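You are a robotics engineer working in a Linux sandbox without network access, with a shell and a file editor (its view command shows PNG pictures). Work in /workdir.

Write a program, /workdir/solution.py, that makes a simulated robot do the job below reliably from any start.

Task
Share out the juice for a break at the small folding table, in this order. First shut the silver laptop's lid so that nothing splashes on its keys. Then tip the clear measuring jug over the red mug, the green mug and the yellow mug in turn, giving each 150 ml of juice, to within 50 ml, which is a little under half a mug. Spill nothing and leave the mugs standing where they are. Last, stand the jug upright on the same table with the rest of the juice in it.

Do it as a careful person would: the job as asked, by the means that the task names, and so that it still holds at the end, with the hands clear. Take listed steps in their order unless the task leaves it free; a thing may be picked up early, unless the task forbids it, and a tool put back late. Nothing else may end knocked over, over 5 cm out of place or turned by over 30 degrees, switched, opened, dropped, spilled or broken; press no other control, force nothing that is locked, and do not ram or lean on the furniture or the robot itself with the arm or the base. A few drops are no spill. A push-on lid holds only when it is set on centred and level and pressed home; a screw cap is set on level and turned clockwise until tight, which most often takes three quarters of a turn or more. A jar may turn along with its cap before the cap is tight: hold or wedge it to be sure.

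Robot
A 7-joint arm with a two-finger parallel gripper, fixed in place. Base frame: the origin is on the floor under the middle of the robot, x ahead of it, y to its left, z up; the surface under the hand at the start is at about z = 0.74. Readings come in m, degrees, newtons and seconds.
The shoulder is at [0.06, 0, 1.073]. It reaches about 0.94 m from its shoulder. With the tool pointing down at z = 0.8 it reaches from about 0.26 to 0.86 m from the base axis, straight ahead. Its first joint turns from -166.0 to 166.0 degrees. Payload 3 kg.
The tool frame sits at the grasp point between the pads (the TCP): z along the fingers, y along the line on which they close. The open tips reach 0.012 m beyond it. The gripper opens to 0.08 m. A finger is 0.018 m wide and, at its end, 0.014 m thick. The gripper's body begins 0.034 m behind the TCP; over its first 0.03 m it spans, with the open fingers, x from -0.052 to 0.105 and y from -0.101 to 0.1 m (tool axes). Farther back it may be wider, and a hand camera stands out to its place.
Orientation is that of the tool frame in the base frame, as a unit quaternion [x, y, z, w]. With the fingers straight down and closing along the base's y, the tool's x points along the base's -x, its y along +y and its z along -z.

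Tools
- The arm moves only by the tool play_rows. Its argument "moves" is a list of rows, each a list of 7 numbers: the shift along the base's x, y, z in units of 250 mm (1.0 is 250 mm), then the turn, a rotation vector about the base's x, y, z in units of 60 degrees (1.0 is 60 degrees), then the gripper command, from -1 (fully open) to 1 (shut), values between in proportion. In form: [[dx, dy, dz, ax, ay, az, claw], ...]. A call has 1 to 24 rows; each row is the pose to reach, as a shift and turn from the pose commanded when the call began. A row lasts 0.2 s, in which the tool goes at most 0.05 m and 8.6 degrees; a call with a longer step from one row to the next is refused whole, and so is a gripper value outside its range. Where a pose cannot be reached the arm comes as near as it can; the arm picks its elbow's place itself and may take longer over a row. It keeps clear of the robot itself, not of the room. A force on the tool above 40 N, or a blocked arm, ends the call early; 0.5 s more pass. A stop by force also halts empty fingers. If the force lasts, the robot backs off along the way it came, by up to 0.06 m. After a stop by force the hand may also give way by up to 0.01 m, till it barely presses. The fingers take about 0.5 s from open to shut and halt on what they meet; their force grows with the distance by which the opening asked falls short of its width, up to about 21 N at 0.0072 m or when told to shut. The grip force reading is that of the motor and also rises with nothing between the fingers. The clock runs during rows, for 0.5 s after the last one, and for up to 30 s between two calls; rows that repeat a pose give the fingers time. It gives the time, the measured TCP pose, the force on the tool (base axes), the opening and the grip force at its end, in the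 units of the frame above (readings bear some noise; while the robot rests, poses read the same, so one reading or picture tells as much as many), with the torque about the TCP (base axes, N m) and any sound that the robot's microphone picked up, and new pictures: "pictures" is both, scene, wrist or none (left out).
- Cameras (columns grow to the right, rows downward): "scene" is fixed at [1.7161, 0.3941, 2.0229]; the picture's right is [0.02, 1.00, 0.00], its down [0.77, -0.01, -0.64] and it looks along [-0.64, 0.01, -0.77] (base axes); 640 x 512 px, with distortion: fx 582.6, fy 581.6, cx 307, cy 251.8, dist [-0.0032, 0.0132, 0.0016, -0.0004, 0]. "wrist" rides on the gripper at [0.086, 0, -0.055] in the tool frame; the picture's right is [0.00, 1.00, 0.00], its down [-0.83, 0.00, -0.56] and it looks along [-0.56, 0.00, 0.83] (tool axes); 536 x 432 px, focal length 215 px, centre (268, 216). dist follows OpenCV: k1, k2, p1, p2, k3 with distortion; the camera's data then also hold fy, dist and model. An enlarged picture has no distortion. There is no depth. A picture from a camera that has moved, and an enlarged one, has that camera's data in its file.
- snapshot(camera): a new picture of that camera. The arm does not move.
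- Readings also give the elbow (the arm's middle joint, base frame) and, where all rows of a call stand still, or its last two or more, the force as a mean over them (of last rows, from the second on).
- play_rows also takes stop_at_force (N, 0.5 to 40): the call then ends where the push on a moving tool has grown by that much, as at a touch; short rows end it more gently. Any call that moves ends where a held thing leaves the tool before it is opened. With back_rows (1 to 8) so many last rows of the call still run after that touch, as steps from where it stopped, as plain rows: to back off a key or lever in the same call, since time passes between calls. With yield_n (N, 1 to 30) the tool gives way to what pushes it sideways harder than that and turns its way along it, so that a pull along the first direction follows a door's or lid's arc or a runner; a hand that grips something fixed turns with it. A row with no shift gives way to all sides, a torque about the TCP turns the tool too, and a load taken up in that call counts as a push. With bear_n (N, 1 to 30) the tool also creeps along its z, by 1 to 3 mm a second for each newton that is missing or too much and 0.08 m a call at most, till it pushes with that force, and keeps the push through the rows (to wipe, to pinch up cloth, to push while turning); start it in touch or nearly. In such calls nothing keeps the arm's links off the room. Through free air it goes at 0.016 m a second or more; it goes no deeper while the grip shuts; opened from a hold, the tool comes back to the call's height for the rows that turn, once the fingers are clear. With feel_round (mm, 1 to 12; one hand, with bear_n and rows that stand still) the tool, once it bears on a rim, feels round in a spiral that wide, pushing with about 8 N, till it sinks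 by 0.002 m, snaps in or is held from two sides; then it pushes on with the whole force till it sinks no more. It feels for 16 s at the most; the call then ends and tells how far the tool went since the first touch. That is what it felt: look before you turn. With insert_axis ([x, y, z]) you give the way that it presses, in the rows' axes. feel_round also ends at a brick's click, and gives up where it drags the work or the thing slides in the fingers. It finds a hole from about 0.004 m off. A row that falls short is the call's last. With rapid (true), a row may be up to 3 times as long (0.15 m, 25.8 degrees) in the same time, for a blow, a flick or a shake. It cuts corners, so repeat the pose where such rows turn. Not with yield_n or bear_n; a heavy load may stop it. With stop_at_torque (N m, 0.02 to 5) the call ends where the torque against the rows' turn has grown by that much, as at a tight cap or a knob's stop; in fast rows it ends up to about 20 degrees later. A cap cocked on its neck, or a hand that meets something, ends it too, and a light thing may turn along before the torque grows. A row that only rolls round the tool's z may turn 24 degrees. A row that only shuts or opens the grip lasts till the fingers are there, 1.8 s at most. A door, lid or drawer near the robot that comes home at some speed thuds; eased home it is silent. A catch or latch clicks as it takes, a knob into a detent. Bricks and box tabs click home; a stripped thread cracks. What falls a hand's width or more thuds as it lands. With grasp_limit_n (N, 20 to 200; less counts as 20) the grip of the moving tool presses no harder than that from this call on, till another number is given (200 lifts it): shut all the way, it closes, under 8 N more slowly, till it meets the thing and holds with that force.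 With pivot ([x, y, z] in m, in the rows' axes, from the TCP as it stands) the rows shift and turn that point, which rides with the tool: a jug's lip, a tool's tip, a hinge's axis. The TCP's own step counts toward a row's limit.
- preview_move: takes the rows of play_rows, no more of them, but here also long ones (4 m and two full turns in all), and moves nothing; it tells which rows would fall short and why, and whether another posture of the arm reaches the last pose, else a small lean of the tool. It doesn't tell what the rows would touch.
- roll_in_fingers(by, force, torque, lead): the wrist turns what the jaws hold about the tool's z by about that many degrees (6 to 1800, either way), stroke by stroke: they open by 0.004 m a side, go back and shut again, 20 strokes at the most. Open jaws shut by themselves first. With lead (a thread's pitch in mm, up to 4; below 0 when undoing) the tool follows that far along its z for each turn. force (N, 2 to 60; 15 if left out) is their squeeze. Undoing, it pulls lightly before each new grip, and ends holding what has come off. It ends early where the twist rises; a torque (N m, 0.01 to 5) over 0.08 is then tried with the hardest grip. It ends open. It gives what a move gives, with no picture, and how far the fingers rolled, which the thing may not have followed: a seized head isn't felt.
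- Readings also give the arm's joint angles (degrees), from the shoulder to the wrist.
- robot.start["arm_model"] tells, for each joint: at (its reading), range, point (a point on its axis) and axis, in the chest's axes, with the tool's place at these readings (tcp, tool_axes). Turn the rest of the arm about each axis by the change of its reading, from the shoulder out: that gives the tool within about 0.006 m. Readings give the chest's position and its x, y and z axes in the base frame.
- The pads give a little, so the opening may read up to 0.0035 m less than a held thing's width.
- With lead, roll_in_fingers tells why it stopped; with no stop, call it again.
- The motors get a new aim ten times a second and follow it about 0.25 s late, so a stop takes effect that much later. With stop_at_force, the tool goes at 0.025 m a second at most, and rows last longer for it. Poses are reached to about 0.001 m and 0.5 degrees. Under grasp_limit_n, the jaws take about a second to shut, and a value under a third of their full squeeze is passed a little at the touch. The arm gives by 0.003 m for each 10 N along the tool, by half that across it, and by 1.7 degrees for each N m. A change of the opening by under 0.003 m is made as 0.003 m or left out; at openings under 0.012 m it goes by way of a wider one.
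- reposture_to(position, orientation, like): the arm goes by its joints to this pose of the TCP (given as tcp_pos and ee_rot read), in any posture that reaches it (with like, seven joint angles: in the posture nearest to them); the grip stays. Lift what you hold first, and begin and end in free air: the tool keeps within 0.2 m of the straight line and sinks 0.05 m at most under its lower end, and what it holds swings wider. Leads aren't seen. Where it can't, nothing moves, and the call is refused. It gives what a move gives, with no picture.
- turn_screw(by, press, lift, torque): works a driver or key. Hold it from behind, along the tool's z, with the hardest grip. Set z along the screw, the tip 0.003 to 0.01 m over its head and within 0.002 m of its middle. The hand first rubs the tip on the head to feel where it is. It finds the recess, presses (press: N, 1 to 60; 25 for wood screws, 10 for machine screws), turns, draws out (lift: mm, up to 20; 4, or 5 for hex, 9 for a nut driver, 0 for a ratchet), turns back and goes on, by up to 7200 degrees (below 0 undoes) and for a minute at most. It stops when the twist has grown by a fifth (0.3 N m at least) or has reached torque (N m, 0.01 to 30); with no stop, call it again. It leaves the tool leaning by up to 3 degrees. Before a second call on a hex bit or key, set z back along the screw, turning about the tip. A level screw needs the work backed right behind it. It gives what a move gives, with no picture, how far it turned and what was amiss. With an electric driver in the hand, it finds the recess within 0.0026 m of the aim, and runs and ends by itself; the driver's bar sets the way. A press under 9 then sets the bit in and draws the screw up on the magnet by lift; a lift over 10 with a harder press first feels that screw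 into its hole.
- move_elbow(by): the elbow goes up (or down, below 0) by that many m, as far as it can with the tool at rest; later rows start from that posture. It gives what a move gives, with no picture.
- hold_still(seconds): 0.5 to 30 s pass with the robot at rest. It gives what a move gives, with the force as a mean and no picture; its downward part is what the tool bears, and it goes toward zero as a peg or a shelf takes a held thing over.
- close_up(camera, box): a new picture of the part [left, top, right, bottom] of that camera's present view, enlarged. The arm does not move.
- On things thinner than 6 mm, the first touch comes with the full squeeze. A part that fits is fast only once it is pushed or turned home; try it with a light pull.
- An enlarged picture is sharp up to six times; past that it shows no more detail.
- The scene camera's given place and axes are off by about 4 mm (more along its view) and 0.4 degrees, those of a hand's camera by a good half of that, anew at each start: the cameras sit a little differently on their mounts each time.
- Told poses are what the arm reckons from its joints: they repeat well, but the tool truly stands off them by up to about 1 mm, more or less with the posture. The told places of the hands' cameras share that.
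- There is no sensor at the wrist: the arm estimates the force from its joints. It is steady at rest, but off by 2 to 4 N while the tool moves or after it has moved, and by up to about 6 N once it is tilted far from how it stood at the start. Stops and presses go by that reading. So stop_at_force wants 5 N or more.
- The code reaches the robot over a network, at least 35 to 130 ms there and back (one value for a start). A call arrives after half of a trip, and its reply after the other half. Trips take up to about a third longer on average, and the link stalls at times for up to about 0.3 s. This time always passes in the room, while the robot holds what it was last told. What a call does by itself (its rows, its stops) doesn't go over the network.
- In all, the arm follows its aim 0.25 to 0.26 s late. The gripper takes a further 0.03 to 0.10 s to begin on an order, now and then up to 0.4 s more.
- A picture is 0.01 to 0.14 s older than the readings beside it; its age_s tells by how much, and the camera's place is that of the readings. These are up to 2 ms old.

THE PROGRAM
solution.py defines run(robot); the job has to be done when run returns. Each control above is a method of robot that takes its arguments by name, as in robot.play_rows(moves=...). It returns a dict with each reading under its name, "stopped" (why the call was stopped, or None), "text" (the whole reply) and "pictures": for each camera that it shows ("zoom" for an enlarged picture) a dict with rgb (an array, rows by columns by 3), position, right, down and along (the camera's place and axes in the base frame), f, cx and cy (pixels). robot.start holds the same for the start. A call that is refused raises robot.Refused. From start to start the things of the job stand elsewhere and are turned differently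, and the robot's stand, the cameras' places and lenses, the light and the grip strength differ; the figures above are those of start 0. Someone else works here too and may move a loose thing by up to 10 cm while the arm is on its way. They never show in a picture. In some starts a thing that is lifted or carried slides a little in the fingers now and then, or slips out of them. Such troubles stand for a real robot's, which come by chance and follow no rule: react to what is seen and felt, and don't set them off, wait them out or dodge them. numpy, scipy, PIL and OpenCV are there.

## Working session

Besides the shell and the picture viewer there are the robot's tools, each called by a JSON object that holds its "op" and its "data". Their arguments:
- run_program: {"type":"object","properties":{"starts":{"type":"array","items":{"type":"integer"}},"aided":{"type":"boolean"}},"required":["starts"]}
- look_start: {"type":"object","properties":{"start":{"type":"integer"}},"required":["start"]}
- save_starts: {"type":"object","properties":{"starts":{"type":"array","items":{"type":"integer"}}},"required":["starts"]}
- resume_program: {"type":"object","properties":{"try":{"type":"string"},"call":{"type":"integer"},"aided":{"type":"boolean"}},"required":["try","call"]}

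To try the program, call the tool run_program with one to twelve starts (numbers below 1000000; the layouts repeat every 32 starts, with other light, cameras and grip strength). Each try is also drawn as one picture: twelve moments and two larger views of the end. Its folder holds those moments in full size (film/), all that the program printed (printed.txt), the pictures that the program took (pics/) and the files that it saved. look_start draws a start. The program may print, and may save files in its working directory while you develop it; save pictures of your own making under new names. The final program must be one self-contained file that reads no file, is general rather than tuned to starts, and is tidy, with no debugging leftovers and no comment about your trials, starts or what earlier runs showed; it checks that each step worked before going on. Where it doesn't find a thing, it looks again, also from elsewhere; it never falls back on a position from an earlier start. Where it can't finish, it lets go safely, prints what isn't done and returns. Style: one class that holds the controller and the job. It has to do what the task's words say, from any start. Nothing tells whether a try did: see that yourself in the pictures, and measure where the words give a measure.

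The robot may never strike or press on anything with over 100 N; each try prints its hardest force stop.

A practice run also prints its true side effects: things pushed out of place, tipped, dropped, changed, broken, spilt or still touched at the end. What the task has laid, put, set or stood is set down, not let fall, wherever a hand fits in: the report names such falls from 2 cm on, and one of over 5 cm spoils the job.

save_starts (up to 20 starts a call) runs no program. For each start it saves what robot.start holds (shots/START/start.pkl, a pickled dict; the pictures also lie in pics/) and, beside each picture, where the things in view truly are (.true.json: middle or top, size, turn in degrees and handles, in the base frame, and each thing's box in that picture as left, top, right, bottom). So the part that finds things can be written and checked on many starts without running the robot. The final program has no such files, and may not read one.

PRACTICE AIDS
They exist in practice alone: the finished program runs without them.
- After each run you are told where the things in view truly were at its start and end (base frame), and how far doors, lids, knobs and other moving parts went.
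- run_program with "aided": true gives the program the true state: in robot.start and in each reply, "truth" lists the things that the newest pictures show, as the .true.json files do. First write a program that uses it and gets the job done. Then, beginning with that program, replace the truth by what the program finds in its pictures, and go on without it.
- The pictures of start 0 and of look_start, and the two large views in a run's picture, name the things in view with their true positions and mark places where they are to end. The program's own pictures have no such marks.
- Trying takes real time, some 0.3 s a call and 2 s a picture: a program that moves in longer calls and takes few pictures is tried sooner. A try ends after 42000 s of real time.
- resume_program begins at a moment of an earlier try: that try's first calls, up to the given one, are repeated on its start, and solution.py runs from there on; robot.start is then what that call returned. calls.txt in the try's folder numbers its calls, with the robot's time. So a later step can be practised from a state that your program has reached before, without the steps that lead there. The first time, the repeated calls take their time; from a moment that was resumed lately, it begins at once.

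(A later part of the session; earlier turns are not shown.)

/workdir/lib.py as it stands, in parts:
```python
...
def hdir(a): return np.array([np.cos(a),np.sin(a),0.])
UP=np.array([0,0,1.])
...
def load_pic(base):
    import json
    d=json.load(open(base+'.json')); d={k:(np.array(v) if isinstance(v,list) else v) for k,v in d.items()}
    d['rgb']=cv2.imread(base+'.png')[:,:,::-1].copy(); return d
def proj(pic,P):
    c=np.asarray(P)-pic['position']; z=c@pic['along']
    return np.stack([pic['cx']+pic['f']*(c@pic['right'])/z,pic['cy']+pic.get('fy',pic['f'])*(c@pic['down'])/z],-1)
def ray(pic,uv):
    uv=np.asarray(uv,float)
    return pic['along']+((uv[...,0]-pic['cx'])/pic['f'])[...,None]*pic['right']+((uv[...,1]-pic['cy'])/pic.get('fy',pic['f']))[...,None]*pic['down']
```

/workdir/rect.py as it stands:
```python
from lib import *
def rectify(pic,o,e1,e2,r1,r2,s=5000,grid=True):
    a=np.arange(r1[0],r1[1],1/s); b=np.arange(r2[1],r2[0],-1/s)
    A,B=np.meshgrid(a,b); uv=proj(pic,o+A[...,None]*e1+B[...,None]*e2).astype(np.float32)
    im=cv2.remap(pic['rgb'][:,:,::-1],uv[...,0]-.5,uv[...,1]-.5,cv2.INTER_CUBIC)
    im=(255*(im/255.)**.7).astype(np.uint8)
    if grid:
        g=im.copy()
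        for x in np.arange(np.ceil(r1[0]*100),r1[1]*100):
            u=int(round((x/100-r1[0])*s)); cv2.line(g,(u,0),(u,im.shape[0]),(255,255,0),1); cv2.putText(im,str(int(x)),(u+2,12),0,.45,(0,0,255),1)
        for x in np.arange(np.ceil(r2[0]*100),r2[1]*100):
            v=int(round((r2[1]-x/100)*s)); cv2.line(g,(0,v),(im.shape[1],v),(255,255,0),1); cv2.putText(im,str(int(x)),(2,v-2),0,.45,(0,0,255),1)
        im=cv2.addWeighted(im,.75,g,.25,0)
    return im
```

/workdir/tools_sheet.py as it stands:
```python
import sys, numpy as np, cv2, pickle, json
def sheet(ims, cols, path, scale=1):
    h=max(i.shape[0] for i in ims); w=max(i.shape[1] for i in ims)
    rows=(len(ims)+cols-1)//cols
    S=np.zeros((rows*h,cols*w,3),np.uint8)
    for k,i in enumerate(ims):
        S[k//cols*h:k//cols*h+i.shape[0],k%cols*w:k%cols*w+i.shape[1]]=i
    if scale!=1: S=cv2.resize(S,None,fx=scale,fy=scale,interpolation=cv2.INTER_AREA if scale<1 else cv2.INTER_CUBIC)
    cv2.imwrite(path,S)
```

{"op": "run_program", "data": {"starts": [0], "aided": true}}

```text
start 0: the program ran to its end; ended at 26 s after 41 calls; force stops 0; side effects: none; picture: runs/009_start0/film.png
truly, at the start (base frame, m): laptop lid middle [0.802, 0.505, 0.822], turned to 37.5 degrees (shut 0.0, open 125.0); measuring jug middle [0.268, 0.558, 0.812], turned -89.0 degrees; mug middle [0.542, 0.523, 0.787], turned -43.0 degrees; mug middle [0.566, 0.245, 0.787], turned 33.0 degrees; mug middle [0.373, 0.362, 0.787], turned 178.0 degrees; small folding table top [0.74, 0.44, 0.74], turned -180.0 degrees
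truly, at the end (base frame, m): laptop lid middle [0.8, 0.479, 0.757], turned to -0.0 degrees (shut 0.0, open 125.0); measuring jug middle [0.268, 0.558, 0.812], turned -89.0 degrees; mug middle [0.542, 0.523, 0.787], turned -43.0 degrees; mug middle [0.566, 0.245, 0.787], turned 33.0 degrees; mug middle [0.373, 0.362, 0.787], turned 178.0 degrees; small folding table top [0.74, 0.44, 0.74], turned -180.0 degrees; laptop middle [0.8, 0.479, 0.747], turned -4.0 degrees
truly, parts that move: laptop lid turns from 0 (shut) to 125 (open) degrees: 37.5 at the start, -0 to 37.5 on the way, -0 at the end
.8111] [-2.0, 2.2, 5.2] 11.7 []
6 [0.7051, 0.4166, 0.7925] [-3.0, 2.6, 3.9] 5.9 []
3 [0.7054, 0.4155, 0.7827] [-2.1, 0.8, 4.0] 3.0 []
1.5 [0.7057, 0.4151, 0.7778] [-2.4, 1.2, 5.4] 1.5 []
0 [0.7055, 0.4152, 0.7735] [-3.1, -1.8, 2.9] 0.3 ['heard: thud']
-1 [0.7057, 0.4149, 0.7723] [-5.2, -2.3, 6.9] -0.0 []
-2 [0.706, 0.415, 0.7723] [-7.1, -3.2, 11.3] -0.0 []
clock: 23.0
tcp_pos: [0.706, 0.415, 0.7723]
ee_rot: [0.007, 0.992, 0.072, 0.099]
wrist_force: [-7.1, -3.2, 11.3]
wrist_torque: [-0.1, -0.05, 0.15]
grip_width: 0.0
grasp_force: 16.8
joint angles: [44.8, 58.6, -15.0, 79.0, 23.8, 31.2, 20.0]
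elbow: [0.2962, 0.2039, 1.17]
joints allow a turn about the tool's z of: [110.0, -270.0]
chest position: [-0.0003, -0.0004, 1.0729]
chest axes: [[1.0, 0.0, 0.0005], [0.0, 1.0, 0.0003], [-0.0005, -0.0003, 1.0]]
{'name': 'laptop lid', 'centre': [0.8, 0.479, 0.757], 'handles': [[0.793, 0.375, 0.757]], 'moves': 'turns', 'axis': [-1.0, 0.07, 0.0], 'pivot': [0.807, 0.587, 0.753], 'now': -0.0, 'shut_open': [0.0, 125.0]}
{'stopped': None, 'text': 'would fall short: row 1, 2, 3, 4 (row 1: the arm is stretched; short by 0.001 m and 54.0 degrees; another posture of the arm reaches the last pose)', 'would fall short': 'row 1, 2, 3, 4 (row 1: the arm is stretched; short by 0.001 m and 54.0 degrees; another posture of the arm reaches the last pose)', 'truth': [{'name': 'laptop lid', 'centre': [0.8, 0.479, 0.757], 'handles': [[0.793, 0.375, 0.757]], 'moves': 'turns', 'axis': [-1.0, 0.07, 0.0], 'pivot': [0.807, 0.587, 0.753], 'now': -0.0, 'shut_open': [0.0, 125.0]}, {'name': 'measuring jug', 'centre': [0.268, 0.558, 0.812], 'size': [0.173, 0.12, 0.145], 'yaw': -89.0, 'tilt': 0, 'foot_top_z': [0.74, 0.885], 'handles': [[0.27, 0.478, 0.82]]}, {'name': 'mug', 'centre': [0.542, 0.523, 0.787], 'size': [0.116, 0.078, 0.095], 'yaw': -43.0, 'tilt': 0, 'foot_top_z': [0.74, 0.835], 'handles': [[0.581, 0.486, 0.795]]}, {'name': 'mug', 'centre': [0.566, 0.245, 0.787], 'size': [0.116, 0.078, 0.095], 'yaw': 33.0, 'tilt': 0, 'foot_top_z': [0.74, 0.835], 'handles': [[0.611, 0.274, 0.795]]}, {'name': 'mug', 'centre': [0.373, 0.362, 0.787], 'size': [0.116, 0.078, 0.095], 'yaw': 178.0, 'tilt': 0, 'foot_top_z': [0.74, 0.835], 'handles': [[0.32, 0.364, 0.795]]}, {'name': 'small folding table', 'top': [0.74, 0.44, 0.74], 'size': [1.02, 0.48], 'yaw': -180.0}, {'name': 'laptop', 'centre': [0.8, 0.479, 0.747],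 'size': [0.31, 0.215, 0.012], 'yaw': -4.0, 'tilt': 0, 'foot_top_z': [0.74, 0.753]}], 'pictures': {}}
```

```bash
cd /workdir; for r in runs/*; do a=$(stat -c %Y $r/solution.py); b=$(stat -c %Y $r/printed.txt); echo $r $(date -d @$a +%T) $((b-a))s $(tail -1 $r/calls.txt) pics $(ls $r/pics/*.png | wc -l); done; ls -l --time-style=full-iso runs/008_start0/pics | head -8 | cut -c30-; head -5 runs/009_start0/printed.txt | cut -c1-150; python3 -c "
from tools_sheet import *
import glob
f=sorted(glob.glob('runs/009_start0/pics/*zoom*.png'))
sheet([cv2.imread(x) for x in f],3,'v/a.png',1)"
```

```text
runs/003_start0 10:22:52 1s 1 0.1 s close_up pics 3
runs/003_start1 10:22:51 2s 1 0.1 s close_up pics 3
runs/003_start5 10:22:49 2s 1 0.2 s close_up pics 3
runs/004_start1 10:24:25 17s 11 8.9 s snapshot pics 9
runs/005_start0 10:25:48 109s 42 62.3 s play_rows pics 14
runs/006_start0 10:29:14 49s 11 25.6 s snapshot pics 6
runs/007_start0 10:32:12 1124s 62 82.8 s snapshot pics 13
runs/008_start0 12:23:08 2264s 71 102.6 s play_rows pics 15
runs/009_start0 13:06:10 54s 41 26.4 s preview_move pics 23

75 1970-01-01 00:00:00.000000000 +0000 000_scene.json
04 1970-01-01 00:00:00.000000000 +0000 000_scene.png
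96 1970-01-01 00:00:00.000000000 +0000 000_wrist.json
27 1970-01-01 00:00:00.000000000 +0000 000_wrist.png
75 1970-01-01 00:00:00.000000000 +0000 009_scene.json
46 1970-01-01 00:00:00.000000000 +0000 009_scene.png
97 1970-01-01 00:00:00.000000000 +0000 011_zoom.json
 t 11.1 p [0.7084, 0.4671, 0.8972] F [-0.7, 0.8, 0.2] T [-0.07, 0.03, 0.01] w 0.0 g 15.9 q [49.4, 52.1, -19.7, 71.7, 20.9, 45.4, 26.6]
38 [0.7074, 0.4548, 0.8841] [0.6, 5.5, 2.3] 36.3 []
34 [0.707, 0.4474, 0.874] [-1.4, 5.6, 2.7] 32.5 []
28 [0.7064, 0.4379, 0.858] [-1.4, 4.2, 3.2] 26.9 []
20 [0.706, 0.4272, 0.8348] [-2.1, 4.2, 5.2] 19.2 []
```

View /workdir/v/a.png

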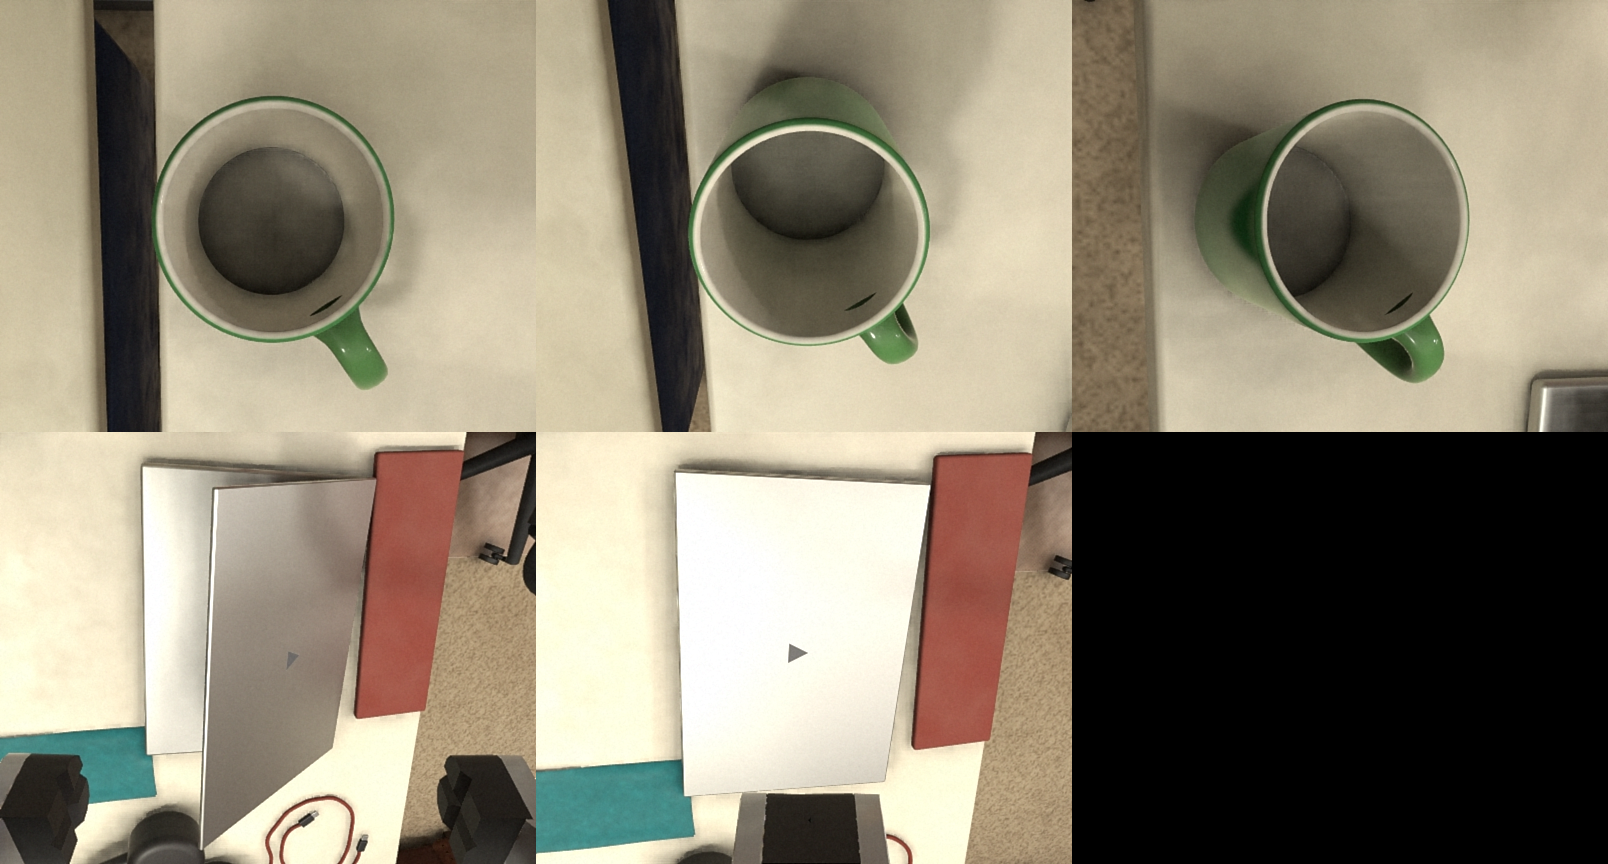

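```bash
cd /workdir; cat > meas.py <<'E'
from rect import *
from tools_sheet import *
from scipy.ndimage import map_coordinates, gaussian_filter
from scipy.optimize import least_squares
import glob
f=sorted(glob.glob('runs/009_start0/pics/*zoom*.png'))[:3]
P=[load_pic(x[:-4]) for x in f]
M=np.array([.566,.245,0])-.019*hdir(np.radians(33))
def circ(c,r,z,a): return np.c_[c[0]+r*np.cos(a),c[1]+r*np.sin(a),np.full_like(a,z)]
def fit(x,ch,sign,vis=None,rng=.003):
    a=np.linspace(0,2*np.pi,120,endpoint=False)
    for it in range(4):
        obs=[]
        for p in P:
            g=gaussian_filter(ch(p['rgb'].astype(float)),.8); ds=np.linspace(-rng,rng,61)
            S=np.array([map_coordinates(g,(proj(p,circ(x,x[2]+d,x[3],a))-.5).T[::-1],order=1) for d in ds])
            G=sign*np.gradient(S,axis=0); k=G.argmax(0); ok=G.max(0)>.4*np.median(G.max(0))
            if vis: 
                Q=circ(x,x[2],x[3],a); t=(.835-Q[:,2])/(p['position'][2]-Q[:,2]); X=Q+t[:,None]*(p['position']-Q); ok&=np.linalg.norm(X[:,:2]-x[:2],axis=1)<.031
            uv=proj(p,circ(x,x[2]+ds[k],x[3],a))[ok]; obs.append((p,ray(p,uv)))
        def res(x):
            return np.concatenate([np.linalg.norm(p['position'][:2]+r[:,:2]*((x[3]-p['position'][2])/r[:,2])[:,None]-x[:2],axis=1)-x[2] for p,r in obs])
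        s=least_squares(res,x,loss='cauchy',f_scale=.0002); x=s.x; rng=max(rng*.6,.001)
    print(x.round(4),np.median(abs(s.fun)).round(5)); return x
print(M)
x=fit(np.r_[M[:2],.039,.834],lambda c:c[...,1]-c[...,0],-1)
x=fit(np.r_[x[:2],.037,.835],lambda c:c[...,1]-c[...,0],1)
fit(np.r_[x[:2],.0345,.834],lambda c:c.sum(-1),1,rng=.0015)
fit(np.r_[x[:2],.034,.747],lambda c:c.sum(-1),1,vis=1)
# jug wall unwrapped
c=np.array([0.383,0.551,0.74]); h=hdir(np.radians(-7)); t=np.cross(UP,h); c=c-.0175*h
ims=[]
for n in ('008_zoom','011_zoom'):
    p=load_pic('runs/004_start1/pics/'+n); A,Z=np.meshgrid(np.radians(np.arange(-150,-30,.25)),np.arange(.15,-.01,-.0002)); r=.053+.007*Z/.145
    X=c+(r*np.cos(A))[...,None]*h+(r*np.sin(A))[...,None]*t+Z[...,None]*UP; uv=proj(p,X).astype(np.float32)-.5
    im=cv2.remap(p['rgb'][:,:,::-1],uv[...,0],uv[...,1],cv2.INTER_CUBIC)
    for k in range(0,15): v=int((.15-k/100)/.0002); cv2.line(im,(0,v),(330,v),(255,255,0),1); cv2.putText(im,str(k),(2,v-2),0,.5,(255,0,0),1)
    ims.append(im)
sheet(ims,2,'v/a.png')
E
python3 meas.py
```

```text
[0.55006526 0.23465186 0.        ]
[0.5516 0.236  0.0387 0.834 ] 0.00019
[0.5516 0.236  0.0371 0.8349] 0.00019
[0.5517 0.2359 0.0351 0.8343] 0.00019
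[0.5517 0.2358 0.0331 0.7493] 0.00014
```

View /workdir/v/a.png

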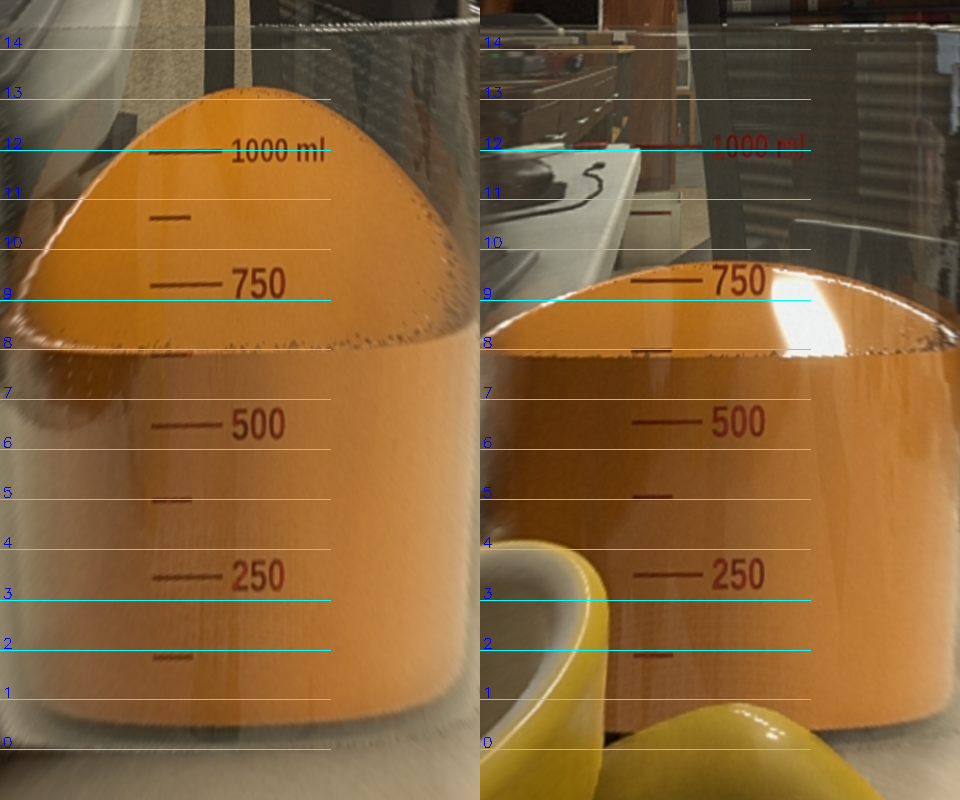

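```bash
cd /workdir; cat > t1.py <<'E'
from rect import *
from tools_sheet import *
import json
ims=[]
for z in (0.9,1.1):
  for s in (0,1,3,4):
    p=load_pic(f'shots/{s}/pics/000_scene'); T=[t for t in json.load(open(f'shots/{s}/pics/000_scene.true.json'))['things'] if 'top' in t][0]['top']
    o=np.array([T[0]-.74,T[1]-.44,z]); im=rectify(p,o,np.array([1.,0,0]),np.array([0,1.,0]),(-.2,1.1),(.4,1.3),s=370,grid=False)
    for x in np.arange(-.2,1.1,.1): u=int((x+.2)*370); cv2.line(im,(u,0),(u,333),(255,255,0),1); cv2.putText(im,'%.1f'%x,(u,10),0,.35,(0,0,255),1)
    for y in np.arange(.4,1.3,.1): v=int((1.3-y)*370); cv2.line(im,(0,v),(481,v),(255,255,0),1); cv2.putText(im,'%.1f'%y,(0,v),0,.35,(0,0,255),1)
    ims.append(im)
sheet(ims,4,'v/a.png')
g=np.mgrid[-.075:.06:.001,-.06:.06:.001,.0035:.145:.001].reshape(3,-1).T
r=np.hypot(g[:,0],g[:,1]); a=np.abs(np.arctan2(g[:,1],-g[:,0]))
bump=.011*np.clip((g[:,2]-.105)/.04,0,1)**2*np.exp(-(a/.33)**2)
g=g[r<.0483+.064*g[:,2]+bump]
for th in range(36,82,4):
    n=np.array([np.sin(np.radians(th)),0,np.cos(np.radians(th))]); lip=np.array([-.069,0,.145])
    print(th,int(((g-lip)@n<0).sum()/1000),int(((g-lip)@n<0.005).sum()/1000),end=' | ')
E
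python3 t1.py
```

```text
36 775 835 | 40 706 768 | 44 630 695 | 48 545 614 | 52 450 522 | 56 354 423 | 60 265 329 | 64 186 243 | 68 119 167 | 72 64 102 | 76 24 49 | 80 2 13 | 
```

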